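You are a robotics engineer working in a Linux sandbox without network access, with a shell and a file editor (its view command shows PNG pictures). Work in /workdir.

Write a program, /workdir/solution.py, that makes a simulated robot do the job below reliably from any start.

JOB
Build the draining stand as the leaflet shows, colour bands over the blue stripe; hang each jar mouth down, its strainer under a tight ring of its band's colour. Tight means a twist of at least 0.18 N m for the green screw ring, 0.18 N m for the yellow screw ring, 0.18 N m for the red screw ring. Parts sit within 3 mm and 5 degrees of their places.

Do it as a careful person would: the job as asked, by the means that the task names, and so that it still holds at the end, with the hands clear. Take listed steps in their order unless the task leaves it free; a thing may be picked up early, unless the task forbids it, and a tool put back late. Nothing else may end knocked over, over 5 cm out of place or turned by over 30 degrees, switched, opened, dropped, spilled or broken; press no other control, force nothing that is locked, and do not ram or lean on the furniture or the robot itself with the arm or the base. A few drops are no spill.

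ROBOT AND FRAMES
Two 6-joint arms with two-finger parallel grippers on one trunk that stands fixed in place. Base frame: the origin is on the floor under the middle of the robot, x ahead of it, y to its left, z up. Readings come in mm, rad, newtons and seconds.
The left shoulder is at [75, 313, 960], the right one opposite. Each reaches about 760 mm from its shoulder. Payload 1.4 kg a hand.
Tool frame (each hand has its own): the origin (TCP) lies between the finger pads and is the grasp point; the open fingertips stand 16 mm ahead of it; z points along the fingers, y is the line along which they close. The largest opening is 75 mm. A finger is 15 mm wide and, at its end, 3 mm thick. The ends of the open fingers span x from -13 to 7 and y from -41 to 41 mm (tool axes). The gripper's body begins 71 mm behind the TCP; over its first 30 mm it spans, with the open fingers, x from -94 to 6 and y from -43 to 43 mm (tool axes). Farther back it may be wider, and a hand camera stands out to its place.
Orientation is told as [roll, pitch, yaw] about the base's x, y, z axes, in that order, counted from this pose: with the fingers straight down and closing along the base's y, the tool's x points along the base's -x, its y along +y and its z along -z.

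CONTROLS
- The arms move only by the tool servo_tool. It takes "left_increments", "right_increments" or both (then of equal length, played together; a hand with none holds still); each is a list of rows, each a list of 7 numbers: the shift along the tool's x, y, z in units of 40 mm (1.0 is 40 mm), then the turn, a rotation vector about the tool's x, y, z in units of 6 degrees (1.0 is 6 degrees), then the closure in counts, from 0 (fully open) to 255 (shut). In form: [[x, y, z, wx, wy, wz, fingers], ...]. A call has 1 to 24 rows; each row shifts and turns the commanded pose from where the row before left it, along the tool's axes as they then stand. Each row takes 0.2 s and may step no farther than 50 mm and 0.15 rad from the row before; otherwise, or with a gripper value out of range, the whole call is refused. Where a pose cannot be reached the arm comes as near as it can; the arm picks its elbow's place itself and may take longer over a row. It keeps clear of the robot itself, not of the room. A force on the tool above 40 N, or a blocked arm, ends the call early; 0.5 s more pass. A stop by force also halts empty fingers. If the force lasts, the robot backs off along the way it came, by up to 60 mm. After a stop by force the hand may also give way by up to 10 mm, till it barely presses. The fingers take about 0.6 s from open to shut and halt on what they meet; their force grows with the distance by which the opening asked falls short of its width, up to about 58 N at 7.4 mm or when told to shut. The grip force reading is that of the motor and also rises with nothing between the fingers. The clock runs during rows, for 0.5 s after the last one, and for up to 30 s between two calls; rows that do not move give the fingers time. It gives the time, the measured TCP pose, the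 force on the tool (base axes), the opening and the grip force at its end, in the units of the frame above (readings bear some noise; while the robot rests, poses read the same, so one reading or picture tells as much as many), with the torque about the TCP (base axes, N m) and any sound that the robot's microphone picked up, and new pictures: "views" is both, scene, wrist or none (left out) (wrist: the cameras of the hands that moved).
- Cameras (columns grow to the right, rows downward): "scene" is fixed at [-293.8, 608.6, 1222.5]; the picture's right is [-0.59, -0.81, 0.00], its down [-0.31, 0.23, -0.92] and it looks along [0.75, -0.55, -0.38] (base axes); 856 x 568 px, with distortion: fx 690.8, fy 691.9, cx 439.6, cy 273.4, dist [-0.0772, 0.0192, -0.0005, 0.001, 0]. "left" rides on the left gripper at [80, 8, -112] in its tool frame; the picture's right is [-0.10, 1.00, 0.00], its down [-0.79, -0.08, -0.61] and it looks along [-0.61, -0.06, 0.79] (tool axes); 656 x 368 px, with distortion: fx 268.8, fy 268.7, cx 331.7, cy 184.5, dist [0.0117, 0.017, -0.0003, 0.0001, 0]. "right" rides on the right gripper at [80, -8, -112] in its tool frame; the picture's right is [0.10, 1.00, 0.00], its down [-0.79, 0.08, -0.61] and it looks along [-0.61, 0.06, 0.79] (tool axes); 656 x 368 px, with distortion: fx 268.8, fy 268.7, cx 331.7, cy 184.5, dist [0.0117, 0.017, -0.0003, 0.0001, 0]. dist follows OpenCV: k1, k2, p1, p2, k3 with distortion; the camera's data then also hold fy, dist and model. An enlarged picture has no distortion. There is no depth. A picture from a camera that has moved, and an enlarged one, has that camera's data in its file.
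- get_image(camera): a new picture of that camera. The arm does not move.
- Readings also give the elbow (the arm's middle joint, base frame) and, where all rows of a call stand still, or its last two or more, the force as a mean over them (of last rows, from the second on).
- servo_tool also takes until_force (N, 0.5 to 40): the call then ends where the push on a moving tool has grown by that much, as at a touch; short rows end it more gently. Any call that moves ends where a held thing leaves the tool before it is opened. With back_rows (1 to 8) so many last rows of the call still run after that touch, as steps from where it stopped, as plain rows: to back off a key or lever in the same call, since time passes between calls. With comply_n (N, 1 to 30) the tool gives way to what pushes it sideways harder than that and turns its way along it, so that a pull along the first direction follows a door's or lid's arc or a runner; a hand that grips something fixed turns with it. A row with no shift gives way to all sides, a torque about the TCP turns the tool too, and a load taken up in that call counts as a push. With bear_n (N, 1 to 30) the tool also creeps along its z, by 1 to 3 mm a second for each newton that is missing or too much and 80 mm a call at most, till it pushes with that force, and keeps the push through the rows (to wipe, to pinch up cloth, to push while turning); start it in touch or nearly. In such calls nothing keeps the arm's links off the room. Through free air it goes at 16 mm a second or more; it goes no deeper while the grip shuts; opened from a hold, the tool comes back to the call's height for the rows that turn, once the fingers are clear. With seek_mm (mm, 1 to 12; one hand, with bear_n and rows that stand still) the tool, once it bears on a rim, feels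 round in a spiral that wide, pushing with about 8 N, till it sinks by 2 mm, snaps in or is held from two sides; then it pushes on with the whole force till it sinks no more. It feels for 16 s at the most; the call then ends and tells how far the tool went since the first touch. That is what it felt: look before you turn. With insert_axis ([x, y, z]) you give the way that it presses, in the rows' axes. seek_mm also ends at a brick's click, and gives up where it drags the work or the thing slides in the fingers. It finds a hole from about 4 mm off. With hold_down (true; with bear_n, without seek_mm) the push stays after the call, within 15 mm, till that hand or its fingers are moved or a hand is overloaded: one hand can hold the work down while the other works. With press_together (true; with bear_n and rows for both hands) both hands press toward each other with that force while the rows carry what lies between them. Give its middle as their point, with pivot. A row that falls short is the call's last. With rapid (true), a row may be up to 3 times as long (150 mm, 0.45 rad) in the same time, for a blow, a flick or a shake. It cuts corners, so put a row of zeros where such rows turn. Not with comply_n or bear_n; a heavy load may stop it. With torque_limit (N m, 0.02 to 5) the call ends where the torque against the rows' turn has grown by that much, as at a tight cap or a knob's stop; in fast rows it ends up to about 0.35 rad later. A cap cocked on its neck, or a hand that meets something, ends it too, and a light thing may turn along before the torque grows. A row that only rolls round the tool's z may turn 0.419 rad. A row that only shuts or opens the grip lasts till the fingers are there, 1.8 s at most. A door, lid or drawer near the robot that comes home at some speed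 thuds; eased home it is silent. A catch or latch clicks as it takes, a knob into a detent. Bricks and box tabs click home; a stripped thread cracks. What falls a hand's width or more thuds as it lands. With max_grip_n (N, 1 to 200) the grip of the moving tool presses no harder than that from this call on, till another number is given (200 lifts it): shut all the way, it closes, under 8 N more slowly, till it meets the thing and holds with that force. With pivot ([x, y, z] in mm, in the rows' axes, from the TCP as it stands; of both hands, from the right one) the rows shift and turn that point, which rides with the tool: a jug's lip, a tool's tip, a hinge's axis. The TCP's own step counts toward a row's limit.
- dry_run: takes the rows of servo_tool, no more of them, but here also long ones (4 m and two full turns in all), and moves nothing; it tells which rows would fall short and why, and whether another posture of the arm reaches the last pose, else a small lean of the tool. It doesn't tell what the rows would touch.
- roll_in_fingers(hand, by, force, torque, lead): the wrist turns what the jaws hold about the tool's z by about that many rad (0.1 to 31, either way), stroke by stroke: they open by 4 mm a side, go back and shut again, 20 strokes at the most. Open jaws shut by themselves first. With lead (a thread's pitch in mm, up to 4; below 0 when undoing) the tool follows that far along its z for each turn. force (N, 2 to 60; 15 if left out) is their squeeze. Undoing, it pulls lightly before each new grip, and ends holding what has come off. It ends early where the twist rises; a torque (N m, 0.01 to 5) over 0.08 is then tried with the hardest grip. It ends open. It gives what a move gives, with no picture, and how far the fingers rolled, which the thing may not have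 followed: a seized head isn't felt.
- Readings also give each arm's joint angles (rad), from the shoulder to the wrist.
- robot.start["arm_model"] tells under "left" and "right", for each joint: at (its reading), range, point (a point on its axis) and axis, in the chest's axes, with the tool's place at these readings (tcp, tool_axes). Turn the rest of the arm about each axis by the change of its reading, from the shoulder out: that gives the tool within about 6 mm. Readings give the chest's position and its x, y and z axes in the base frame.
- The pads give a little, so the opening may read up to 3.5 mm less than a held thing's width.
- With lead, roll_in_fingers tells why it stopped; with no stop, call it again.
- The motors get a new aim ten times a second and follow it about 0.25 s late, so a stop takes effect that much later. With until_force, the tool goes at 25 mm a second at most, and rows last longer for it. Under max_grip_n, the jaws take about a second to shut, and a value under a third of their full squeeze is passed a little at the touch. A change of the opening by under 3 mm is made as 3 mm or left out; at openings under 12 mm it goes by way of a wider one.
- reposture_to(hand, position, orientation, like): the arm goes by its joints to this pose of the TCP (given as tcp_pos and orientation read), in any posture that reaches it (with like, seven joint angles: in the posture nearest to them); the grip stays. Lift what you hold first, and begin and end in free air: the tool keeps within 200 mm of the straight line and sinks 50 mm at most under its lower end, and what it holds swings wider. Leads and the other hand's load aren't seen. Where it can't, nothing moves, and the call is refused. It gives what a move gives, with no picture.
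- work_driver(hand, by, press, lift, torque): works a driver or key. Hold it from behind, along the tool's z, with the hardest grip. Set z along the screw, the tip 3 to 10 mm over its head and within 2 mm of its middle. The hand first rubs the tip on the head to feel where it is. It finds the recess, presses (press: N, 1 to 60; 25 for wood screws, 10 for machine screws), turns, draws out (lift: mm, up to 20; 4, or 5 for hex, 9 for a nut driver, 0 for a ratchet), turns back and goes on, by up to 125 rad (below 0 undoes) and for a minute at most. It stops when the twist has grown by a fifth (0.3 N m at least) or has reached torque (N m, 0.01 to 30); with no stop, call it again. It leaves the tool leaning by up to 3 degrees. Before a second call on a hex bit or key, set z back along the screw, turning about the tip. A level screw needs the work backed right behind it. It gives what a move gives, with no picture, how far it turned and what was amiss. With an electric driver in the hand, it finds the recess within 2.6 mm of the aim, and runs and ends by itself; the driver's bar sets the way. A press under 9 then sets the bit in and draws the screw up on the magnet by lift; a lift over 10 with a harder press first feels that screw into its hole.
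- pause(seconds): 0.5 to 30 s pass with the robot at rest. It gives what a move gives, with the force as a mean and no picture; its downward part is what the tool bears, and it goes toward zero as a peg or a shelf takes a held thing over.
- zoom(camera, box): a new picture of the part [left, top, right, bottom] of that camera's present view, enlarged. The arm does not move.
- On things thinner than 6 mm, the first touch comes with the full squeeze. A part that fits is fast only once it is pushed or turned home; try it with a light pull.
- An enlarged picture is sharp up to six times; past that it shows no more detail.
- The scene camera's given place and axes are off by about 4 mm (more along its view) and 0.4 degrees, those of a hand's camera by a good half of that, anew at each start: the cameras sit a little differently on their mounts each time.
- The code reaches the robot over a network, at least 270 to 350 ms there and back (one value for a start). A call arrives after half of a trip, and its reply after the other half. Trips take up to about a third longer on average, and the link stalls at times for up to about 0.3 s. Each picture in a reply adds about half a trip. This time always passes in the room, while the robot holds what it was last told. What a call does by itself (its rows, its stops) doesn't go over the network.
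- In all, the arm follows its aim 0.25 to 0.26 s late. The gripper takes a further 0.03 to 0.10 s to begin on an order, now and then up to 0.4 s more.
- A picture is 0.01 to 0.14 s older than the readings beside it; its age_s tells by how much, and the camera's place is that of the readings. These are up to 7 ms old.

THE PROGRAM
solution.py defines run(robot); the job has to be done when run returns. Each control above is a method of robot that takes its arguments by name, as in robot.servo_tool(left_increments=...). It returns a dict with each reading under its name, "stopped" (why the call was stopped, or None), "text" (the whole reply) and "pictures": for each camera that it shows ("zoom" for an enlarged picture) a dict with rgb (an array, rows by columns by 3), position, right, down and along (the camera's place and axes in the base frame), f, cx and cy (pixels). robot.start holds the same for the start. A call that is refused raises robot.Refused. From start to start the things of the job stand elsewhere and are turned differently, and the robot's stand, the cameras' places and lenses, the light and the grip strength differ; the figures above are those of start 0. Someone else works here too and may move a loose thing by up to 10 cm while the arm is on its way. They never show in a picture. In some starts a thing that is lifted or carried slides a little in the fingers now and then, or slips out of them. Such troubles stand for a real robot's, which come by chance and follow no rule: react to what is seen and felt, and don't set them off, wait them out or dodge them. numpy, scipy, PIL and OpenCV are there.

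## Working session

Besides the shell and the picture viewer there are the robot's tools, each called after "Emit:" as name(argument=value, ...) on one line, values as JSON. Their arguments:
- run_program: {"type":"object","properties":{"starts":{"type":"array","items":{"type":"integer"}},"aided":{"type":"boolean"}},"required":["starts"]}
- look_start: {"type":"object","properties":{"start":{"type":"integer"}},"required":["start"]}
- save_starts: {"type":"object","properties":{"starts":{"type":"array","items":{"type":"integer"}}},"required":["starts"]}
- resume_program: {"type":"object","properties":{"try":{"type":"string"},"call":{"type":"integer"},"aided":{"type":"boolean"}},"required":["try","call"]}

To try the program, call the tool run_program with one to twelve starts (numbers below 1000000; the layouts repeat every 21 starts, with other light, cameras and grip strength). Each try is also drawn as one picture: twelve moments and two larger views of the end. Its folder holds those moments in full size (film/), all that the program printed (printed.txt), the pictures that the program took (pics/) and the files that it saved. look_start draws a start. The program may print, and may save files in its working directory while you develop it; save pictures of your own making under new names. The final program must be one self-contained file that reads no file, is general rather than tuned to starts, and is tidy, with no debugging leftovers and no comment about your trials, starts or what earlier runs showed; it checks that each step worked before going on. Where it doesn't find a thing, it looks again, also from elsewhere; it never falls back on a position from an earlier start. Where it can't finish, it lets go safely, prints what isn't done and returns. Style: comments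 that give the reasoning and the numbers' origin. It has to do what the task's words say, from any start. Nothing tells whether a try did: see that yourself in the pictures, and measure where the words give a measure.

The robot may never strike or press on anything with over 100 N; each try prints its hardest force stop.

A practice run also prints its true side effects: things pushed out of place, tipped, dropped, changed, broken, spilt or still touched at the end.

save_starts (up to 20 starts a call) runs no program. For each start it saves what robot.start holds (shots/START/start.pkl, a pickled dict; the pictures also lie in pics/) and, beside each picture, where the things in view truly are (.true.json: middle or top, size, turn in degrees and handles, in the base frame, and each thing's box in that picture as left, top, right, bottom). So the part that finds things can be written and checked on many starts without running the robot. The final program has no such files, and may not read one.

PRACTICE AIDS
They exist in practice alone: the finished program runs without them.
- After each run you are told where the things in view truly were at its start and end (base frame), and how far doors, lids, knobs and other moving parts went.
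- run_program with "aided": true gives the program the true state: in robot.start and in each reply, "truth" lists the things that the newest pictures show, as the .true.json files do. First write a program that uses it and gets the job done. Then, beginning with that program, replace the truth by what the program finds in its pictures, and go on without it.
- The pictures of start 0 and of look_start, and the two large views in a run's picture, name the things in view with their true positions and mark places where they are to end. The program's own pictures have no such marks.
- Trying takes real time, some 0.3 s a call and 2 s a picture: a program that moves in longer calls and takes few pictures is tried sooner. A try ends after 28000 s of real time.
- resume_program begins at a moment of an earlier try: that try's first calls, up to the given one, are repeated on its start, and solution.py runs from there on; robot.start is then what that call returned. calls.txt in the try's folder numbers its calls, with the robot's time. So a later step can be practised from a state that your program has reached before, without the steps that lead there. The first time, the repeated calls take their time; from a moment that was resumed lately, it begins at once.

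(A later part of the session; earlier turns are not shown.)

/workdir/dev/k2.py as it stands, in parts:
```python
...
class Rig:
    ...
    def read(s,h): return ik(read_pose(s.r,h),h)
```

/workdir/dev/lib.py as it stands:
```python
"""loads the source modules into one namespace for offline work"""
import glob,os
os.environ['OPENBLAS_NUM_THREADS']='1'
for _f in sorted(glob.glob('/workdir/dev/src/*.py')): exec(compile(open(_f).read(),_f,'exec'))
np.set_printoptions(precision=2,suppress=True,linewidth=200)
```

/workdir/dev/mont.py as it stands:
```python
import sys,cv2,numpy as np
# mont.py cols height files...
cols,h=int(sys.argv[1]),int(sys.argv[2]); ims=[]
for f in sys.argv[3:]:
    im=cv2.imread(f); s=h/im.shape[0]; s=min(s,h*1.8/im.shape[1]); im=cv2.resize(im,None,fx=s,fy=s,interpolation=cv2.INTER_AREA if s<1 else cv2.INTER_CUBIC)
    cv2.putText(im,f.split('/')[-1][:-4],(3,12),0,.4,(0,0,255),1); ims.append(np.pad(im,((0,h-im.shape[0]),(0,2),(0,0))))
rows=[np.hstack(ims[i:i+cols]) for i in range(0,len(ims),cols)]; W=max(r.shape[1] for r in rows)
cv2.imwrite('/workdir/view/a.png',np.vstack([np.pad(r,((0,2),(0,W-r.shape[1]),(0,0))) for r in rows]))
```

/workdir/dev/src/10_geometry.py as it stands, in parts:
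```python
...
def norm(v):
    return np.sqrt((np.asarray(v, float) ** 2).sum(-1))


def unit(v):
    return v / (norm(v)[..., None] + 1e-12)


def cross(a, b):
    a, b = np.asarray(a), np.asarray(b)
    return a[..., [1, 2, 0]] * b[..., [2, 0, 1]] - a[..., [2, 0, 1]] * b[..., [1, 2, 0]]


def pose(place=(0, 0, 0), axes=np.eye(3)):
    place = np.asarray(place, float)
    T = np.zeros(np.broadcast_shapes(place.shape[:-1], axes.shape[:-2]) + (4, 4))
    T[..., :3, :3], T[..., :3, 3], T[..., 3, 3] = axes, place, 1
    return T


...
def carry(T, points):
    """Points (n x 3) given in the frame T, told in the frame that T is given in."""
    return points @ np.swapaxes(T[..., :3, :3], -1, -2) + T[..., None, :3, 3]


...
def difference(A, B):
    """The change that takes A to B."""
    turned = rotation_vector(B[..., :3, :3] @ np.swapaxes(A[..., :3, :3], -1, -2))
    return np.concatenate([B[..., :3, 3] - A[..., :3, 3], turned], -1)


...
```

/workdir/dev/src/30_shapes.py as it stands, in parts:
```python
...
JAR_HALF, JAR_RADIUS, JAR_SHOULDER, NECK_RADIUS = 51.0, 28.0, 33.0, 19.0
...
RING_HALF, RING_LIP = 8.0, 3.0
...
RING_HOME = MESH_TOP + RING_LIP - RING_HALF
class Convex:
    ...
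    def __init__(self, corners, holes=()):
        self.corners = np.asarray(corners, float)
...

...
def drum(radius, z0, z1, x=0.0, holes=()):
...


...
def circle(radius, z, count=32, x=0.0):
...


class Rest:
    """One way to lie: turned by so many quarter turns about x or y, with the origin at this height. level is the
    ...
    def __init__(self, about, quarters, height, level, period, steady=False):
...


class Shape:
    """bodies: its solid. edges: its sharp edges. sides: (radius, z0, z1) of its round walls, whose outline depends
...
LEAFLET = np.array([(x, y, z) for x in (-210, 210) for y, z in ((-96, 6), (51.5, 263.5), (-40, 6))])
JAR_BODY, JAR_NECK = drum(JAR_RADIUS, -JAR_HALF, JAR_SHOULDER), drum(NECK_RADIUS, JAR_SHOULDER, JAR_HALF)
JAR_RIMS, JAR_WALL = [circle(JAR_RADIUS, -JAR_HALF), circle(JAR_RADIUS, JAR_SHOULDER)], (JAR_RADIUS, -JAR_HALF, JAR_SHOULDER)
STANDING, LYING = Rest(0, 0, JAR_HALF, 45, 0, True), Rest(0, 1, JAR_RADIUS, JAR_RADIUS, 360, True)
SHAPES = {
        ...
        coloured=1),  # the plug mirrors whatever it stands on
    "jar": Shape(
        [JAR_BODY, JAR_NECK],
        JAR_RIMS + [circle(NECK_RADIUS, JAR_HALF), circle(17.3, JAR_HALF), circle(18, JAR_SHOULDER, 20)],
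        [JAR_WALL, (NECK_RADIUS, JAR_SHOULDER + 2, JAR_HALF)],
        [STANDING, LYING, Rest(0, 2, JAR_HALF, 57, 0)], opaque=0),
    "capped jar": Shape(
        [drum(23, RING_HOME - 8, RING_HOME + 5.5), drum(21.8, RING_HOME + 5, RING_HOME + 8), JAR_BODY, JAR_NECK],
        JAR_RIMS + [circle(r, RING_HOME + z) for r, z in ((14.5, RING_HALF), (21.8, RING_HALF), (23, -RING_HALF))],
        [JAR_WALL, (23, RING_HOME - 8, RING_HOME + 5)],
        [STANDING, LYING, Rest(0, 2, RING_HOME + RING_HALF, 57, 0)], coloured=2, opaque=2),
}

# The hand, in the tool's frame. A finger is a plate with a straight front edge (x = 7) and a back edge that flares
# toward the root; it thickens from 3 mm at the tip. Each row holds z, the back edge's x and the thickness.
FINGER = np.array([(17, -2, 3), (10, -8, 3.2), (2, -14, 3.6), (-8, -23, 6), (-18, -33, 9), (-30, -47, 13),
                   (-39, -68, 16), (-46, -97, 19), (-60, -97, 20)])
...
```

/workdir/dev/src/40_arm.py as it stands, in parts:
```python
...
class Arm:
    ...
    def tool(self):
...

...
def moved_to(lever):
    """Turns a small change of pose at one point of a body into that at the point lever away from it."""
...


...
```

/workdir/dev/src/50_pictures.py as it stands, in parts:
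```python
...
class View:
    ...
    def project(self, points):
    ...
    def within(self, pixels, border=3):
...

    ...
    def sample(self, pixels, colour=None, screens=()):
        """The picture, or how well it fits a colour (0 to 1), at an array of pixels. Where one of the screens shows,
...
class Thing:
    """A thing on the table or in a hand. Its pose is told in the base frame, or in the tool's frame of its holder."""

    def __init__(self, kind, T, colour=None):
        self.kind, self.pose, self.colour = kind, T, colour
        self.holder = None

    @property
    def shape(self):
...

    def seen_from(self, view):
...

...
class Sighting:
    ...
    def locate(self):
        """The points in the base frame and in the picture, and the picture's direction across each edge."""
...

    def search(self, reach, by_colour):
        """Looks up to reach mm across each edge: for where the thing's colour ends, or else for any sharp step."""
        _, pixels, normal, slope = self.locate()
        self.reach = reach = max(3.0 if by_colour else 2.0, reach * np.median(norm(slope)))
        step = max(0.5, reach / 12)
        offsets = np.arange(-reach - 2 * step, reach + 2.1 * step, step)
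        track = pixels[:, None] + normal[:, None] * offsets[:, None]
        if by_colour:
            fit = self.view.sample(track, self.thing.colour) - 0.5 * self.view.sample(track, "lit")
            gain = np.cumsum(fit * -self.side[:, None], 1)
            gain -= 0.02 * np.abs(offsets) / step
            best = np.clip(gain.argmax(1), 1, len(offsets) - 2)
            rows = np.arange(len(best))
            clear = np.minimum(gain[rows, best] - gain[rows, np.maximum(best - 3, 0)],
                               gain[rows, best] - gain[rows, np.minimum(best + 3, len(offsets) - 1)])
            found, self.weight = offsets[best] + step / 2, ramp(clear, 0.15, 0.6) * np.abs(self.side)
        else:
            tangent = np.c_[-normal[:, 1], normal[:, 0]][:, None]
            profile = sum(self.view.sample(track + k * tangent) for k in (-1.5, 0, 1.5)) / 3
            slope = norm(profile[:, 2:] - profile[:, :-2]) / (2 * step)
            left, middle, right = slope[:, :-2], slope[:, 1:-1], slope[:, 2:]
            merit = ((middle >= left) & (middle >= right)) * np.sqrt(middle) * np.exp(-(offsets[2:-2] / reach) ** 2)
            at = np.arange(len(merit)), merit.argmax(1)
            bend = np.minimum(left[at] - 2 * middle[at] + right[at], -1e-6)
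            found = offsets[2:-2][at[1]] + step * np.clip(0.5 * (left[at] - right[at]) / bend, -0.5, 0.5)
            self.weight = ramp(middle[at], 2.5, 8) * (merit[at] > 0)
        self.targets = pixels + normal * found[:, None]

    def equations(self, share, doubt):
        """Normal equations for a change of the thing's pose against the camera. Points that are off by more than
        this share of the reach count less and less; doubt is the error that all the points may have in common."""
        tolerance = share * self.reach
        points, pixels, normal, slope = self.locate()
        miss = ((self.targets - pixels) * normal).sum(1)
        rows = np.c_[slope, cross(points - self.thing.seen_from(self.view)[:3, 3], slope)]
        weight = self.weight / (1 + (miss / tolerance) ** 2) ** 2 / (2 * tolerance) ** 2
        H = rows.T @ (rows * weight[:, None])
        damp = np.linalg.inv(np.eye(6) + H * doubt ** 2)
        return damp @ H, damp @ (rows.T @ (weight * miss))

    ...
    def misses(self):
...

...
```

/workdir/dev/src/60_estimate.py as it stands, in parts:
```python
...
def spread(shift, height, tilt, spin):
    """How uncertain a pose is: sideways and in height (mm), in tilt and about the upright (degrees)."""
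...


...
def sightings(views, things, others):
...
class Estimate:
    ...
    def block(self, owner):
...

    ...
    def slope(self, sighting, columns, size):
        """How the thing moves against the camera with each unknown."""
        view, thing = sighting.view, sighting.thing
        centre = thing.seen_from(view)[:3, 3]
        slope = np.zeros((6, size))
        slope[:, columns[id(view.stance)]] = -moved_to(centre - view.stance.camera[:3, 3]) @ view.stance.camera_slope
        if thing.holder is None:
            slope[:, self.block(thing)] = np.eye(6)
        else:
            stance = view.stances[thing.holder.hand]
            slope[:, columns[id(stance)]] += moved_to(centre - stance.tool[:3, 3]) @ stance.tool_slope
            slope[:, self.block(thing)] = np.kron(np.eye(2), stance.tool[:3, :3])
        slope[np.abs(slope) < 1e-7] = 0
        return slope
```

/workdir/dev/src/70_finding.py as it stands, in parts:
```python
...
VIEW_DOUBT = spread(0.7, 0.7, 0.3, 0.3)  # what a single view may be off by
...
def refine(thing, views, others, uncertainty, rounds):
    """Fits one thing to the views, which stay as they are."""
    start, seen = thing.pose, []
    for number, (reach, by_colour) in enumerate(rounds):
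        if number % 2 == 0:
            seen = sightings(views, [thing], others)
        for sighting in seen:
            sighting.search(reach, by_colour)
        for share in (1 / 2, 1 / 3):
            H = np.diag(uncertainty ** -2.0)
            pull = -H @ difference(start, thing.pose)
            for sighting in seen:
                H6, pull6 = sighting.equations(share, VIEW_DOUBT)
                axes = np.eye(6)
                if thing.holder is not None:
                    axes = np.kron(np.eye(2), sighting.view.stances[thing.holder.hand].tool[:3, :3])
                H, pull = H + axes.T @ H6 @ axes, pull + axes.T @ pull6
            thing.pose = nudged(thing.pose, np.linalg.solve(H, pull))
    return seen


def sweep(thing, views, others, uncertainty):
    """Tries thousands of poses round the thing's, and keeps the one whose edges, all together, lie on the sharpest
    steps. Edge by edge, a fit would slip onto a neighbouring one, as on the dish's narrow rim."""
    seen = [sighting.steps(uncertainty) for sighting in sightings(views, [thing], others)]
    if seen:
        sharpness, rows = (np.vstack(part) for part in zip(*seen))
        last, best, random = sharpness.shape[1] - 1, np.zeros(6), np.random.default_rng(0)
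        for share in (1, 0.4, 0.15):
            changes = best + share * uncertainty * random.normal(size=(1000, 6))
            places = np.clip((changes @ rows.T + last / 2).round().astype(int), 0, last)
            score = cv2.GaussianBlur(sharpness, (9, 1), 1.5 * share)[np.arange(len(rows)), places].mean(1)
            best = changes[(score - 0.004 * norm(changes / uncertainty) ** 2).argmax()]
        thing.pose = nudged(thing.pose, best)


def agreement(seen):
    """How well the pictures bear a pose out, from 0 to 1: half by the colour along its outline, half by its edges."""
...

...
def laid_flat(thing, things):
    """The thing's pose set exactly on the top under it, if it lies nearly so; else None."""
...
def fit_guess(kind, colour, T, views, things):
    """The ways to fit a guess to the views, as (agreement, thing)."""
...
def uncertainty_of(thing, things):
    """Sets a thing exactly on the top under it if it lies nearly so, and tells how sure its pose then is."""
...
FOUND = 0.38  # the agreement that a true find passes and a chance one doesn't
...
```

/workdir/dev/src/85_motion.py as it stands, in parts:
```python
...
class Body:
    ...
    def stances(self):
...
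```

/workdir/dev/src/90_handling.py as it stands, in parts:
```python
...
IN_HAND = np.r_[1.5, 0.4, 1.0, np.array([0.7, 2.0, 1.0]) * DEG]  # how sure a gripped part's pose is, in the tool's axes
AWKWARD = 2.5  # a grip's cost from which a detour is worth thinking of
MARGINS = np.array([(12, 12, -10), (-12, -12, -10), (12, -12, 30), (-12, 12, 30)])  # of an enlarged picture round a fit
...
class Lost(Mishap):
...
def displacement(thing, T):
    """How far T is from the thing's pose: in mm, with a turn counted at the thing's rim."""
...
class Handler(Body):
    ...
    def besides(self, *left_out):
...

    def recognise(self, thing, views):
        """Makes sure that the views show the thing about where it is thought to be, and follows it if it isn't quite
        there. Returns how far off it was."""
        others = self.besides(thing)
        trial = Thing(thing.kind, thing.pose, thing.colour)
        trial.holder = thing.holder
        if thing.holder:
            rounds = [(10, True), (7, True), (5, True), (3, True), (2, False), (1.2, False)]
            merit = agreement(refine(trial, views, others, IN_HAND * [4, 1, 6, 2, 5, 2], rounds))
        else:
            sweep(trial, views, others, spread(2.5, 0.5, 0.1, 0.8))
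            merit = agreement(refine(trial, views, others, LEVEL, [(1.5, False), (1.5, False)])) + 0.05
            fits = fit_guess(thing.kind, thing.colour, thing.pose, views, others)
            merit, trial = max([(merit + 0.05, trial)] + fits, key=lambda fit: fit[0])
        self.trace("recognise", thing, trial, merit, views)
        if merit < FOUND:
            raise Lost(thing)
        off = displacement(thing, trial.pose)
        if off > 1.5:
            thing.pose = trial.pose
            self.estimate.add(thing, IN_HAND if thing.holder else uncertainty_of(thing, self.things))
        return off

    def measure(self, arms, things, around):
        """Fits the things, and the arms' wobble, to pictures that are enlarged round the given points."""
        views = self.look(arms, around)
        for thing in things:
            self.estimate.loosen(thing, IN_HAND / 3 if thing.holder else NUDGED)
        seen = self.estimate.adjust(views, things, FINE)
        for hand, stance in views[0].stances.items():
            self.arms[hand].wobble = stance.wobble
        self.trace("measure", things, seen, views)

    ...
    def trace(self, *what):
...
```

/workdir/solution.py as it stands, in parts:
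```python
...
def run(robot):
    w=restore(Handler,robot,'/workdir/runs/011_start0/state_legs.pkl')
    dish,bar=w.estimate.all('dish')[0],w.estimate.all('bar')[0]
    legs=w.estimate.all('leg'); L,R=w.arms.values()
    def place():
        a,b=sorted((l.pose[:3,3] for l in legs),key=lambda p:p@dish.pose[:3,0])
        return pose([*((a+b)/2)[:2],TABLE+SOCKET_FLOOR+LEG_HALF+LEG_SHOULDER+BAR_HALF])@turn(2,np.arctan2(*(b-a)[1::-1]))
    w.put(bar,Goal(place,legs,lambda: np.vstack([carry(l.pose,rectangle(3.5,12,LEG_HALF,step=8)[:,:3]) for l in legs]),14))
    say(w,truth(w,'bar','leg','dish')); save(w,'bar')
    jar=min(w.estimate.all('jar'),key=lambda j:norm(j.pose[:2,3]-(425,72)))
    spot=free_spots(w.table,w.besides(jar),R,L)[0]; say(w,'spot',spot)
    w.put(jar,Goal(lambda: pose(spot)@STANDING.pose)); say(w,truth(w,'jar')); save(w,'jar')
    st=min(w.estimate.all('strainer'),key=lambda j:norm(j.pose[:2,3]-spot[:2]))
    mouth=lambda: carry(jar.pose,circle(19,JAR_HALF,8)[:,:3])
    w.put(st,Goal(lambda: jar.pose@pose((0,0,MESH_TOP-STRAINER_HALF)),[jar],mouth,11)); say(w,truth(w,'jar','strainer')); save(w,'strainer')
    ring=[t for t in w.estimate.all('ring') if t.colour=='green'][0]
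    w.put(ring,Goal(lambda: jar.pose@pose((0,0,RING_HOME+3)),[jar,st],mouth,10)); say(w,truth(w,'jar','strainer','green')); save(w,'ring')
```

```bash
cd /workdir/runs/012_start0; head -24 printed.txt; ls; python ../../dev/mont.py 3 240 m01[6-9]*.jpg m02[0-9]*.jpg r0264*.jpg 2>&1 | tail -1
```

```text
[146 0s] pick left bar 27.0 0.2955682433649235 24.0173134407862
[152 283s] recognise bar [519. 488. 765.] merit 0.97 [-0.3  0.1  0.5  0.  -0.   0.1]
[154 285s] measure l:bar 264 97% wob [ 0.1 -0.  -0.6  0.   0.  -0. ]
[164 299s] recognise bar held merit 0.82 [ 1.4 -0.1 -0.8  0.2  0.3  0.7]
[169 310s] recognise bar held merit 0.48 [ 1.  -0.1  0.4  0.4  2.  -0.1]
[169 310s] recognise leg [545. -37. 778.] merit 0.78 [-1.7 -1.8 -0.3  0.  -0.   0.4]
[169 310s] recognise leg [547. 210. 778.] merit 0.63 [-1.1  1.2  0.   0.   0.   2.4]
[172 313s] measure l:bar 209 87% l:leg 77 52% l:leg 66 39% r:bar 177 80% r:leg 75 71% r:leg 71 54% wob [-0.   0.1 -0.2  0.1  0.   0. ] [ 0.  -0.1 -0.  -0.  -0.  -0. ]
[172 313s] off [  0.9  -3.3 -63.4  -0.6  -0.4  -0.1]
[176 318s] measure l:bar 226 87% l:leg 46 63% l:leg 44 36% r:bar 230 85% r:leg 52 87% r:leg 45 71% wob [-0.3 -0.1 -0.1  0.   0.   0. ] [ 0.3  0.1  0.  -0.  -0.  -0. ]
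[176 318s] off [  0.8  -0.3 -27.1  -0.1   0.1  -0.2]
[183 328s] short 1.1143187902451928
[190 335s] recognise bar [545.  86. 810.] merit 0.76 [-0.3 -2.1  0.7 -0.   0.1  0.2]
[193 338s] measure l:bar 261 83% l:leg 43 51% l:leg 22 64% r:bar 261 89% r:leg 47 53% r:leg 43 70% wob [-0.2  0.3  0.1  0.   0.   0.1] [ 0.3  0.   0.1  0.  -0.  -0.1]
[193 338s] placed [ 0.4  1.2 -2.   0.  -0.2 -0.2]
[193 338s] [('drip dish', [541.0, 90.0, 746.0], -90.0, 0), ('holed bar', [541.0, 89.0, 811.0], -90.0, 0), ('stand leg', [541.0, 213.0, 780.0], -90.0, 0), ('stand leg', [541.0, -35.0, 780.0], -90.0, 0)]
[193 338s] saved bar
[193 338s] spot [365. -75. 735.]
[193 338s] pick left jar 56.0 0.3123326039759379 12.004353640000838
[198 351s] recognise jar [430.  67. 786.] merit 0.55 [-0.   1.5  0.1  0.1  0.  -3.3]
[200 353s] measure l:jar 192 49% wob [ 0.  -0.3  0.  -0.  -0.   0. ]
[214 372s] recognise jar held merit 0.44 [-0.6  0.   1.9  0.4 -6.  -0.1]
[217 379s] recognise jar held merit 0.49 [ 1.3  0.   2.  -0.  -0.9 -0. ]
[219 381s] measure l:jar 155 35% wob [0. 0. 0. 0. 0. 0.]
calls.txt
film
film.png
lag.txt
m0154.pkl
m0154l.jpg
m0172.pkl
m0172l.jpg
m0172r.jpg
m0176.pkl
m0176l.jpg
m0176r.jpg
m0193.pkl
m0193l.jpg
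m0193r.jpg
m0200.pkl
m0200l.jpg
m0219.pkl
m0219l.jpg
m0228.pkl
m0228l.jpg
m0245.pkl
m0245l.jpg
m0253.pkl
m0253r.jpg
pics
printed.txt
r0152bar.pkl
r0152barl.jpg
r0164bar.pkl
r0164barl.jpg
r0169bar.pkl
r0169barl.jpg
r0169barr.jpg
r0169leg.pkl
r0169legl.jpg
r0169legr.jpg
r0190bar.pkl
r0190barl.jpg
r0190barr.jpg
r0198jar.pkl
r0198jarl.jpg
r0214jar.pkl
r0214jarl.jpg
r0217jar.pkl
r0217jarl.jpg
r0243jar.pkl
r0243jarl.jpg
r0251str.pkl
r0251strr.jpg
r0264str.pkl
r0264strr.jpg
solution.py
state_bar.pkl
state_jar.pkl
trace.txt
```

View /workdir/view/a.png

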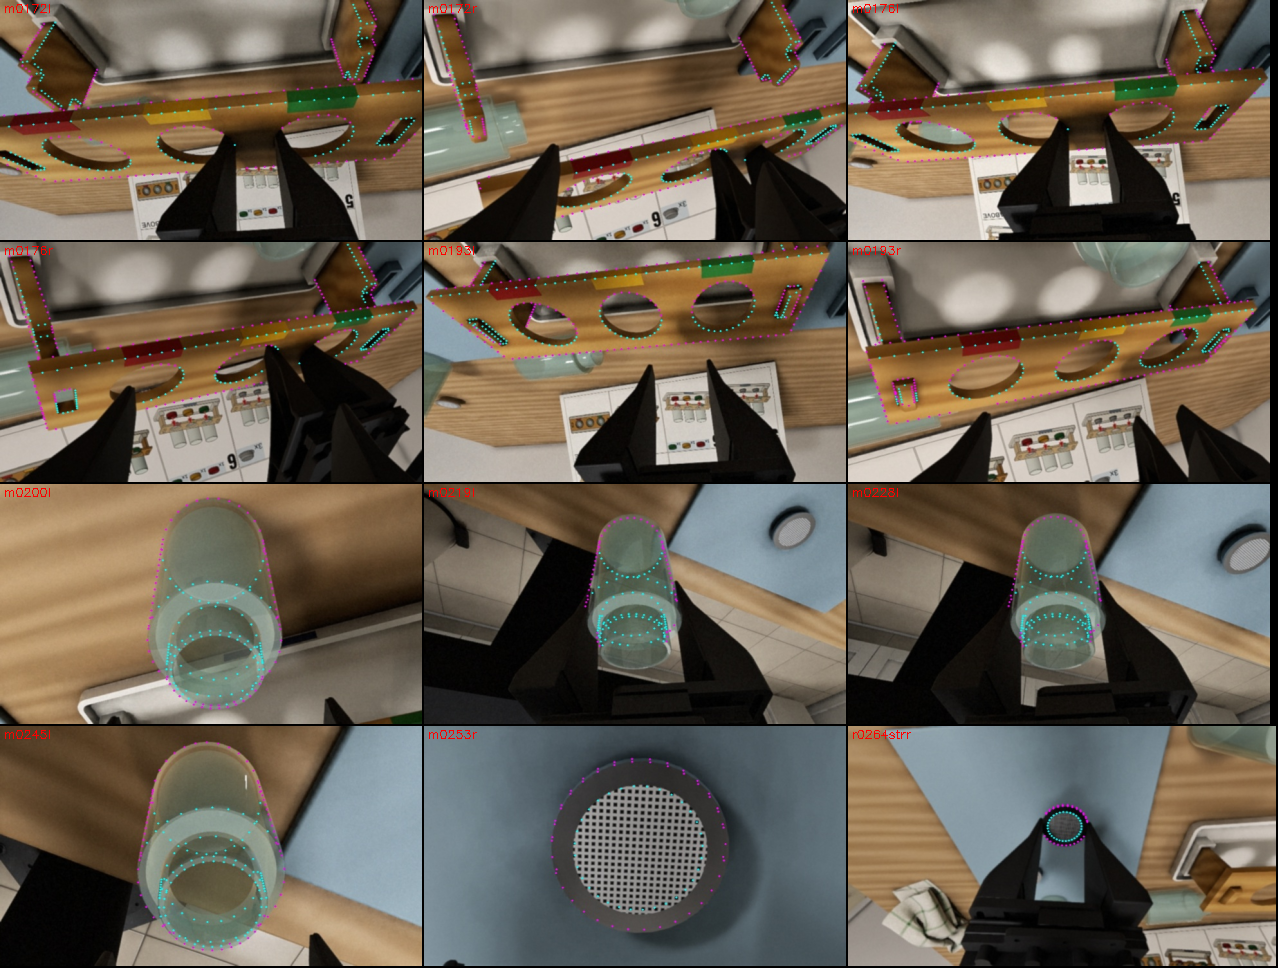

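```bash
cd /workdir/dev; cat > show.py <<'E'
from devrun import *
def load(f):
    views,things,est,table=pickle.load(open(f,'rb')); return views,things,est,table
def big(v,things,others,scale=2,crop=None,dots=True):
    im=cv2.resize(v.image,None,fx=scale,fy=scale,interpolation=cv2.INTER_CUBIC); P=[]
    for s in sightings([v],things,others):
        for q,sd in zip(s.locate()[1],s.side):
            P.append(q)
            if dots: cv2.circle(im,tuple((((q+.5)*scale-.5)*16).astype(int)),16,(255,0,255) if sd else (0,255,255),-1,cv2.LINE_AA,4)
    if crop and P:
        P=np.array(P)*scale; a=np.maximum(P.min(0)-crop,0).astype(int); b=(P.max(0)+crop).astype(int); im=im[a[1]:b[1],a[0]:b[0]]
    return im
def sheet(ims,cols,h,name='/workdir/view/a.png'):
    ims=[cv2.resize(i,None,fx=h/i.shape[0],fy=h/i.shape[0],interpolation=cv2.INTER_AREA if h<i.shape[0] else cv2.INTER_CUBIC) for i in ims]
    rows=[np.hstack([np.pad(i,((0,h+2-i.shape[0]),(0,2),(0,0))) for i in ims[k:k+cols]]) for k in range(0,len(ims),cols)]; W=max(r.shape[1] for r in rows)
    cv2.imwrite(name,np.vstack([np.pad(r,((0,0),(0,W-r.shape[1]),(0,0))) for r in rows])[...,::-1])
E
python - <<'E'
from show import *
ims=[]
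for n in ('m0200','m0245','m0219'):
    views,things,est,_=load(f'/workdir/runs/012_start0/{n}.pkl')
    ims+=[big(views[0],things,est.things,2,25,d) for d in (False,True)]
sheet(ims[::2]+ims[1::2],3,560)
E
```

```text
(no output)
```

View /workdir/view/a.png

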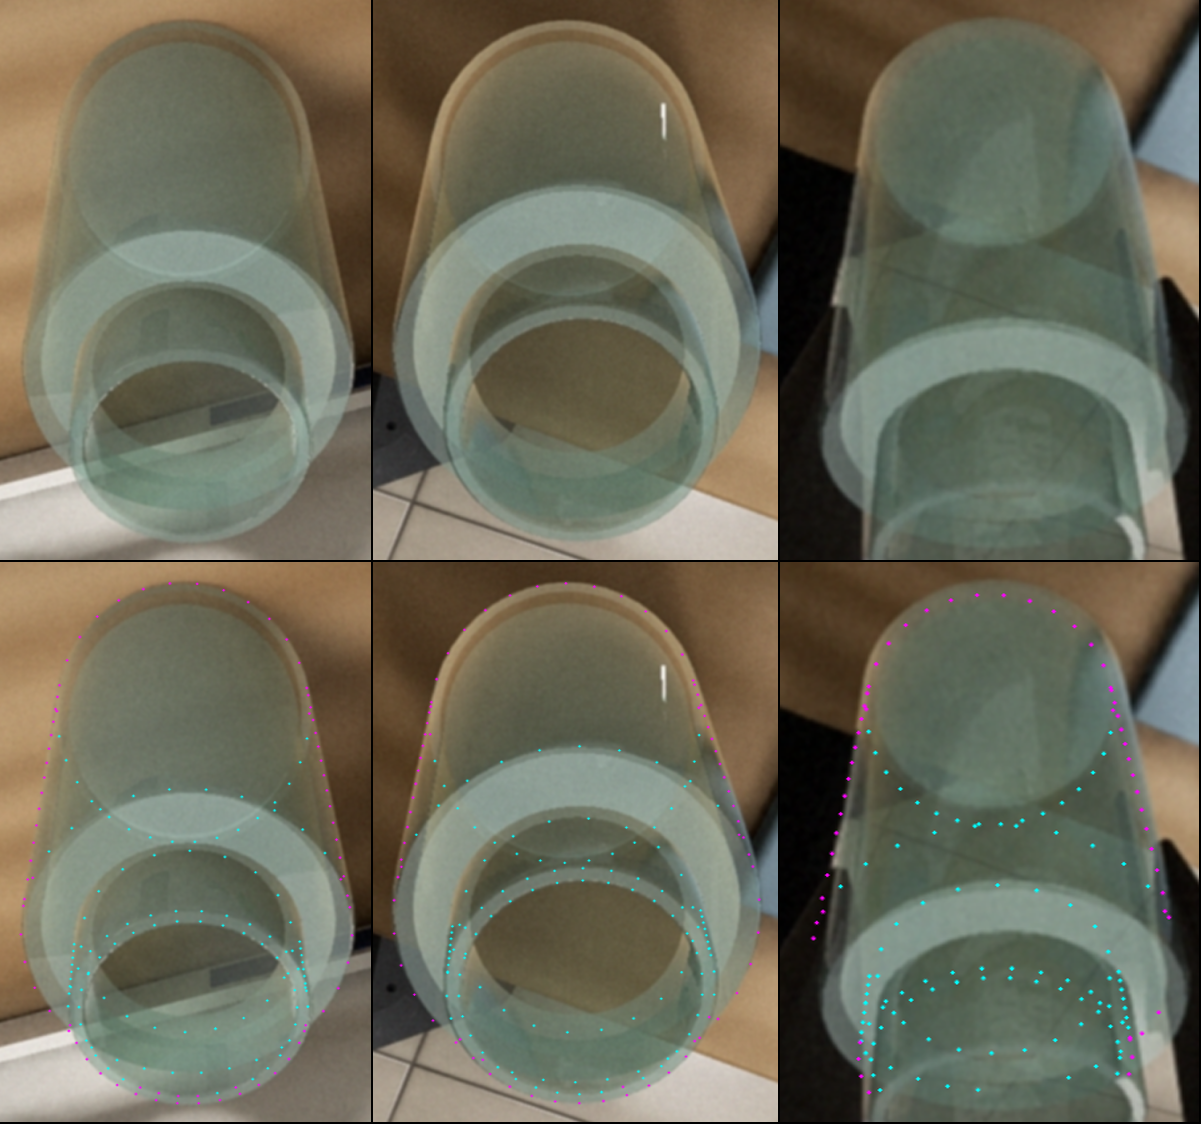

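```bash
cd /workdir/dev; cat > scan.py <<'E'
from show import *
from scipy.ndimage import maximum_filter
def scan(v,T,rs,zs,others=()):
    M=np.zeros((len(zs),len(rs)))
    for i,z in enumerate(zs):
        for j,r in enumerate(rs):
            e=circle(r,z,90); p=carry(T,e[:,:3]); a=e[:,3:]@T[:3,:3].T
            q,q2=v.project(np.stack([p,p+.1*a])); t=unit(q2-q); n=np.c_[-t[:,1],t[:,0]]
            s=v.sample(np.stack([q-n,q+n],1)); g=np.sqrt(np.minimum(norm(s[:,0]-s[:,1]),25)); ok=v.within(q)
            M[i,j]=g[ok].mean() if ok.sum()>20 else 0
    return M
def peaks(M,rs,zs,n=6):
    P=np.argwhere(M==maximum_filter(M,5)); P=sorted(P,key=lambda p:-M[tuple(p)])[:n]
    return ['r%.1f z%.1f (%.1f)'%(rs[j],zs[i],M[i,j]) for i,j in P]
E
python - <<'E'
from scan import *
for n in ('m0200','m0245'):
    views,things,est,_=load(f'/workdir/runs/012_start0/{n}.pkl')
    for rs,zs in ((np.arange(15,30,.2),np.arange(46,55,.3)),(np.arange(15,30,.2),np.arange(26,38,.3)),(np.arange(22,30,.2),np.arange(-54,-42,.4))):
        print(n,peaks(scan(views[0],things[0].pose,rs,zs),rs,zs,5))
E
```

```text
m0200 ['r17.0 z51.4 (4.4)', 'r19.0 z51.1 (4.3)', 'r17.8 z52.6 (4.0)', 'r18.2 z49.6 (3.5)', 'r15.0 z47.8 (3.3)']
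m0200 ['r27.6 z33.2 (4.3)', 'r16.6 z30.2 (4.2)', 'r19.4 z33.2 (3.9)', 'r25.2 z29.3 (3.9)', 'r17.2 z29.0 (3.8)']
m0200 ['r25.2 z-47.6 (3.7)', 'r27.8 z-52.8 (3.6)', 'r26.6 z-50.4 (3.6)', 'r28.4 z-50.0 (3.5)', 'r27.4 z-47.6 (3.1)']
m0245 ['r17.2 z51.1 (4.9)', 'r19.0 z51.1 (4.7)', 'r18.4 z49.0 (4.0)', 'r17.8 z52.9 (3.9)', 'r20.0 z46.9 (3.6)']
m0245 ['r16.8 z29.6 (4.7)', 'r27.8 z32.9 (4.4)', 'r25.6 z28.7 (4.0)', 'r17.8 z27.5 (4.0)', 'r19.6 z32.9 (3.9)']
m0245 ['r26.6 z-50.4 (3.9)', 'r28.0 z-53.6 (3.8)', 'r28.6 z-49.2 (3.7)', 'r26.2 z-53.2 (3.5)', 'r25.6 z-47.6 (3.5)']
```

```bash
cd /workdir/dev && cat > ed.py <<'E'
def sub(f,a,b,c=1):
    s=open('/workdir/dev/src/'+f).read(); assert a in s,(f,a); open('/workdir/dev/src/'+f,'w').write(s.replace(a,b,c))
def between(f,a,b,new):
    s=open('/workdir/dev/src/'+f).read(); i=s.index(a); j=s.index(b,i) if b else len(s); open('/workdir/dev/src/'+f,'w').write(s[:i]+new+s[j:])
E
python - <<'E'
from ed import *
between('30_shapes.py','JAR_BODY, JAR_NECK =','STANDING, LYING','''# A jar is clear, with walls 2.5 mm thick. Its inner edges show best, and its colour only within them.
JAR_INSIDE, JAR_NECK = drum(25.8, -48.5, 30.5), drum(NECK_RADIUS, 30, JAR_HALF)
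JAR_BODY = drum(JAR_RADIUS, -JAR_HALF, JAR_SHOULDER)
JAR_RIMS = [circle(r, z) for r, z in ((JAR_RADIUS, -JAR_HALF), (25.4, -48), (25.4, 30), (JAR_RADIUS, JAR_SHOULDER))]
JAR_WALLS = [(JAR_RADIUS, -JAR_HALF, JAR_SHOULDER), (25.4, -48, 30)]
''')
between('30_shapes.py','    "jar": Shape(','}\n\n# The hand','''    "jar": Shape(
        [JAR_INSIDE, JAR_NECK, JAR_BODY],
        JAR_RIMS + [circle(NECK_RADIUS, JAR_HALF), circle(17.1, JAR_HALF), circle(17, 30, 20)],
        JAR_WALLS + [(NECK_RADIUS, JAR_SHOULDER + 2, JAR_HALF)],
        [STANDING, LYING, Rest(0, 2, JAR_HALF, 57, 0)], coloured=2, opaque=0),
    "capped jar": Shape(
        [drum(23, RING_HOME - 8, RING_HOME + 5.5), drum(21.8, RING_HOME + 5, RING_HOME + 8), JAR_BODY, JAR_NECK],
        JAR_RIMS + [circle(r, RING_HOME + z) for r, z in ((14.5, RING_HALF), (21.8, RING_HALF), (23, -RING_HALF))],
        JAR_WALLS + [(23, RING_HOME - 8, RING_HOME + 5)],
        [STANDING, LYING, Rest(0, 2, RING_HOME + RING_HALF, 57, 0)], coloured=2, opaque=2),
''')
sub('50_pictures.py','''        rows = np.c_[slope, cross(points - self.thing.seen_from(self.view)[:3, 3], slope)]
        step = max(0.8''','''        rows = np.c_[slope, cross(points - self.thing.seen_from(self.view)[:3, 3], slope)] @ self.axes()
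        step = max(0.8''')
sub('50_pictures.py','''    def search(self, reach''','''    def axes(self):
        """Turns a change of the thing's pose, which for a held thing is told in the tool's axes, into the base's."""
        holder = self.thing.holder
        return np.kron(np.eye(2), self.view.stances[holder.hand].tool[:3, :3] if holder else np.eye(3))

    def search(self, reach''')
sub('70_finding.py','''                H6, pull6 = sighting.equations(share, VIEW_DOUBT)
                axes = np.eye(6)
                if thing.holder is not None:
                    axes = np.kron(np.eye(2), sighting.view.stances[thing.holder.hand].tool[:3, :3])
''','''                (H6, pull6), axes = sighting.equations(share, VIEW_DOUBT), sighting.axes()
''')
sub('60_estimate.py','''        if thing.holder is None:
            slope[:, self.block(thing)] = np.eye(6)
        else:
            stance = view.stances[thing.holder.hand]
            slope[:, columns[id(stance)]] += moved_to(centre - stance.tool[:3, 3]) @ stance.tool_slope
            slope[:, self.block(thing)] = np.kron(np.eye(2), stance.tool[:3, :3])
''','''        slope[:, self.block(thing)] = sighting.axes()
        if thing.holder:
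            stance = view.stances[thing.holder.hand]
            slope[:, columns[id(stance)]] += moved_to(centre - stance.tool[:3, 3]) @ stance.tool_slope
''')
sub('50_pictures.py','''    def __init__(self, kind, T, colour=None):
        self.kind, self.pose, self.colour = kind, T, colour
        self.holder = None
''','''    def __init__(self, kind, T, colour=None, holder=None):
        self.kind, self.pose, self.colour, self.holder = kind, T, colour, holder
''')
E
cat > t_held.py <<'E'
from show import *
ims=[]
for n in sys.argv[1:]:
    views,(thing,),est,_=load(f'/workdir/runs/{n}.pkl'); others=[t for t in est.things if t is not thing]
    for share in (0,.4,1):
        t=Thing(thing.kind,thing.pose,thing.colour,thing.holder); t0=time.time()
        if share: sweep(t,views,others,share*IN_HAND*[3,1,4,1,3,1])
        seen=refine(t,views,others,IN_HAND,[(1.5,False)]*2)
        hits=np.concatenate([s.misses()<s.reach/2.5 for s in seen]).mean()
        print(n,share,'%.2f %.2f'%(agreement(seen),hits),(difference(thing.pose,t.pose)*SS).round(1),'%.1fs'%(time.time()-t0))
        if share!=.4: ims.append(big(views[0],[t],others,4,30))
sheet(ims,4,330)
E
python t_held.py 012_start0/r0214jar 012_start0/r0217jar 012_start0/r0264str 012_start0/r0169bar
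```

```text
012_start0/r0214jar 0 0.61 0.53 [-0.1  0.   0.  -0.3  0.   0.1] 0.1s
012_start0/r0214jar 0.4 0.62 0.53 [-1.   0.1  1.9  0.1  0.9 -0.1] 0.0s
012_start0/r0214jar 1 0.71 0.69 [ 0.5  1.  -1.   0.1 -0.2  0.2] 0.0s
012_start0/r0217jar 0 0.46 0.39 [ 0.2  0.  -0.1 -0.   0.3  0. ] 0.0s
012_start0/r0217jar 0.4 0.61 0.59 [-0.2  0.2 -1.2 -0.   6.7 -0. ] 0.0s
012_start0/r0217jar 1 0.64 0.60 [-0.3  0.3 -0.8 -0.1  6.7  0.5] 0.0s
012_start0/r0264str 0 0.29 0.60 [-0.5  0.  -0.2  0.   0.2  0. ] 0.0s
012_start0/r0264str 0.4 0.36 0.74 [-0.2  0.1 -2.5 -0.1 -1.5  0.2] 0.0s
012_start0/r0264str 1 0.39 0.81 [ 0.1  0.2 -3.  -0.2 -0.5  0.9] 0.0s
012_start0/r0169bar 0 0.64 0.84 [ 0.3 -0.1  0.  -0.1 -0.  -0.1] 0.1s
012_start0/r0169bar 0.4 0.65 0.85 [ 0.3 -0.1  0.1 -0.1 -0.  -0.1] 0.0s
012_start0/r0169bar 1 0.64 0.84 [ 0.3 -0.1  0.1 -0.2 -0.  -0.1] 0.0s
```

```bash
cd /workdir/dev && python - <<'E'
from ed import *
sub('70_finding.py','for share in (1, 0.4, 0.15):','for share in (1, 0.6, 0.35, 0.2, 0.1):')
between('90_handling.py','    def recognise(','    def measure(','''    def recognise(self, thing, views):
        """Makes sure that the views show the thing about where it is thought to be, and follows it if it isn't quite
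        there. Returns how far off it was."""
        others, fits = self.besides(thing), []
        on_top = not thing.holder and laid_flat(thing, self.things) is not None
        wide = SLID if thing.holder else spread(4, 0.7, 0.1, 1.5) if on_top else spread(3, 3, 3, 3)
        for share in (0.3, 0.6, 1):
            trial = Thing(thing.kind, thing.pose, thing.colour, thing.holder)
            sweep(trial, views, others, share * wide)
            fits.append((agreement(refine(trial, views, others, wide / 2, [(1.5, False)] * 2)) + 0.1 - 0.03 * share, trial))
        if not thing.holder and max(merit for merit, _ in fits) < 0.7:
            fits += fit_guess(thing.kind, thing.colour, thing.pose, views, others)
        merit, trial = max(fits, key=lambda fit: fit[0])
        self.trace("recognise", thing, trial, merit, views)
        if merit < FOUND and not thing.holder:
            raise Lost(thing)
        off = displacement(thing, trial.pose)
        if off > 1.2:
            thing.pose = trial.pose
            self.estimate.add(thing, IN_HAND if thing.holder else uncertainty_of(thing, self.things))
        return off

''')
sub('90_handling.py','AWKWARD =','SLID = IN_HAND * [3, 2, 4, 1, 3, 1]  # how far it may have slid between the pads\nAWKWARD =')
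E
sed -i "s#restore(Handler,robot,'/workdir/runs/011_start0/state_legs.pkl')#restore(Handler,robot,'/workdir/runs/012_start0/state_jar.pkl')#" ../solution.py
python - <<'E'
s=open('/workdir/solution.py').read()
a=s.index('    def place'); b=s.index('    st=min')
s=s[:a]+"    jar=min(w.estimate.all('jar'),key=lambda j:norm(j.pose[:2,3]-(370,-70))); spot=jar.pose[:3,3]\n"+s[b:]
open('/workdir/solution.py','w').write(s)
E
cat ../solution.py; grep -n "" ../runs/012_start0/calls.txt | sed -n '243,247p' | cut -c1-150; wc -l ../runs/012_start0/calls.txt; head -3 ../runs/012_start0/calls.txt | cut -c1-200
```

```text
import sys; sys.path.insert(0,'/workdir/dev')
from devrun import *
def run(robot):
    w=restore(Handler,robot,'/workdir/runs/012_start0/state_jar.pkl')
    dish,bar=w.estimate.all('dish')[0],w.estimate.all('bar')[0]
    legs=w.estimate.all('leg'); L,R=w.arms.values()
    jar=min(w.estimate.all('jar'),key=lambda j:norm(j.pose[:2,3]-(370,-70))); spot=jar.pose[:3,3]
    st=min(w.estimate.all('strainer'),key=lambda j:norm(j.pose[:2,3]-spot[:2]))
    mouth=lambda: carry(jar.pose,circle(19,JAR_HALF,8)[:,:3])
    w.put(st,Goal(lambda: jar.pose@pose((0,0,MESH_TOP-STRAINER_HALF)),[jar],mouth,11)); say(w,truth(w,'jar','strainer')); save(w,'strainer')
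    ring=[t for t in w.estimate.all('ring') if t.colour=='green'][0]
    w.put(ring,Goal(lambda: jar.pose@pose((0,0,RING_HOME+3)),[jar,st],mouth,10)); say(w,truth(w,'jar','strainer','green')); save(w,'ring')
243:243 411.0 s get_image
244:244 412.7 s pause
245:245 413.1 s zoom
246:246 416.4 s servo_tool
247:247 420.5 s servo_tool
264 ../runs/012_start0/calls.txt
1 4.2 s servo_tool
2 5.3 s servo_tool
3 9.2 s servo_tool
```

Emit:
resume_program(try="012_start0", call=245, aided=true)

```text
start 0: the program ran to its end; ended at 598 s after 132 calls; force stops 0; side effects: none; picture: runs/013_start0/film.png
truly, at the start (base frame, mm): drip dish middle [540.0, 90.0, 746.0], turned -90.0 degrees; holed bar middle [513.0, 490.0, 765.0], turned -2.0 degrees; stand leg middle [599.0, 377.0, 785.0], turned -92.0 degrees; stand leg middle [597.0, 317.0, 785.0], turned -92.0 degrees; sprouting jar middle [425.0, 72.0, 786.0], turned -129.0 degrees; mesh strainer middle [556.0, -284.0, 751.0], turned -175.0 degrees; sprouting jar middle [646.0, -256.0, 796.0], turned 46.0 degrees; mesh strainer middle [780.0, -371.0, 741.0], turned 47.0 degrees; sprouting jar middle [644.0, -43.0, 762.0], turned 4.0 degrees; mesh strainer middle [430.0, -221.0, 751.0], turned -97.0 degrees; green screw ring middle [341.0, 226.0, 743.0], turned -156.0 degrees; yellow screw ring middle [409.0, 383.0, 753.0], turned -92.0 degrees; red screw ring middle [499.0, 380.0, 753.0], turned -92.0 degrees; draining stand parts board middle [510.0, 410.0, 748.0], turned -92.0 degrees; draining stand parts board middle [508.0, -247.0, 740.0], turned -88.0 degrees
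truly, at the end (base frame, mm): drip dish middle [541.0, 90.0, 746.0], turned -90.0 degrees; holed bar middle [541.0, 89.0, 811.0], turned -90.0 degrees; stand leg middle [541.0, 213.0, 780.0], turned -90.0 degrees; stand leg middle [541.0, -35.0, 780.0], turned -90.0 degrees; sprouting jar middle [370.0, -70.0, 786.0], turned 91.0 degrees; mesh strainer middle [556.0, -284.0, 751.0], turned -175.0 degrees; sprouting jar middle [646.0, -256.0, 796.0], turned 46.0 degrees; mesh strainer middle [780.0, -371.0, 741.0], turned 47.0 degrees; sprouting jar middle [644.0, -43.0, 762.0], turned 4.0 degrees; mesh strainer middle [370.0, -70.0, 832.0], turned -147.0 degrees; green screw ring middle [370.0, -70.0, 839.0], turned -141.0 degrees; yellow screw ring middle [409.0, 383.0, 753.0], turned -92.0 degrees; red screw ring middle [499.0, 380.0, 753.0], turned -92.0 degrees; draining stand parts board middle [508.0, -247.0, 740.0], turned -88.0 degrees
truly, parts that move: pizza box right side turns from 90 (shut) to 0 (open) degrees: 0 at the start, 0 to 0 on the way, 0 at the end; pizza box right front ear turns from 90 (shut) to 0 (open) degrees: -0 at the start, -0 to -0 on the way, -0 at the end; pizza box right back ear turns from 90 (shut) to 0 (open) degrees: 0 at the start, 0 to 0 on the way, 0 at the end
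.0, 0), ('sprouting jar', [646.0, -256.0, 796.0], 46.0, 0), ('mesh strainer', [780.0, -371.0, 741.0], 47.0, 0), ('sprouting jar', [644.0, -43.0, 762.0], 4.0, 90), ('mesh strainer', [370.0, -70.0, 832.0], -147.0, 0)]
[306 500s] saved strainer
[306 500s] pick left ring 46 0.7541304970501432 17.99972742915931
[311 515s] recognise ring [346. 223. 743.] merit 0.89 [ 0.9 -0.5  0.2 -0.   0.  -0.1]
[313 517s] measure l:ring 92 45% wob [-0.1  0.1 -0.2  0.  -0.  -0. ]
[323 531s] recognise ring held merit 0.96 [ 0.8  1.4 -1.2 -0.4 -0.9 -0.2]
[329 543s] recognise ring held merit 0.88 [-0.6  0.3  0.9  0.5  0.3 -0.1]
[329 543s] recognise jar [374. -75. 786.] merit 0.52 [-1.3  2.   0.3 -0.   0.  -0.2]
[329 543s] recognise strainer [374. -75. 834.] merit 0.76 [-1.   0.8 -0.   0.5 -0.3 -0.3]
[332 546s] measure l:ring 28 100% l:jar 156 48% l:strainer 80 72% r:ring 38 87% r:jar 152 59% r:strainer 81 54% wob [ 0.3 -0.  -0.4  0.  -0.   0. ] [-0.3  0.   0.2 -0.  -0.   0. ]
[332 546s] off [ -1.3   2.9 -64.2  -0.3  -0.3   0.4]
[340 555s] measure l:ring 75 57% l:jar 135 52% l:strainer 40 90% r:ring 59 68% r:jar 152 50% r:strainer 51 45% wob [ 0.1  0.1 -0.3  0.  -0.   0. ] [-0.2  0.  -0.  -0.  -0.   0. ]
[340 555s] off [  0.   -0.9 -22.4  -1.   -0.   -0.2]
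[344 561s] short 14.263035232936545
[349 564s] measure l:ring 75 55% l:jar 124 57% l:strainer 44 80% r:ring 61 61% r:jar 154 49% r:strainer 45 44% wob [ 0.2  0.1 -0.2  0.  -0.   0. ] [-0.2 -0.1  0.  -0.  -0.   0. ]
[349 564s] off [  0.2   0.2 -22.4  -0.2   0.2  -0.1]
[355 571s] measure l:ring 75 56% l:jar 122 61% l:strainer 44 82% r:ring 61 66% r:jar 154 43% r:strainer 49 53% wob [-0.2 -0.1 -0.2  0.   0.  -0. ] [-0.1  0.   0.1 -0.  -0.   0. ]
[355 571s] off [  0.6   0.3 -23.6  -0.1  -0.   -0. ]
[367 586s] short 2.494000925502064
[374 594s] recognise ring [373. -74. 837.] merit 0.99 [-0.4 -0.7  3.4 -0.5  0.3 -0. ]
[377 597s] measure l:ring 91 87% l:jar 57 49% l:strainer 22 59% r:ring 93 57% r:jar 63 60% r:strainer 21 52% wob [ 0.2 -0.1 -0.3 -0.  -0.   0. ] [-0.2  0.2  0.2  0.   0.   0. ]
[377 597s] placed [-0.   0.3 -4.   1.2  0.6  0.4]
[377 597s] [('sprouting jar', [370.0, -70.0, 786.0], 91.0, 0), ('mesh strainer', [556.0, -284.0, 751.0], -175.0, 0), ('sprouting jar', [646.0, -256.0, 796.0], 46.0, 0), ('mesh strainer', [780.0, -371.0, 741.0], 47.0, 0), ('sprouting jar', [644.0, -43.0, 762.0], 4.0, 90), ('mesh strainer', [370.0, -70.0, 832.0], -147.0, 0), ('green screw ri', [370.0, -70.0, 839.0], -141.0, 0)]
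[377 597s] saved ring
```

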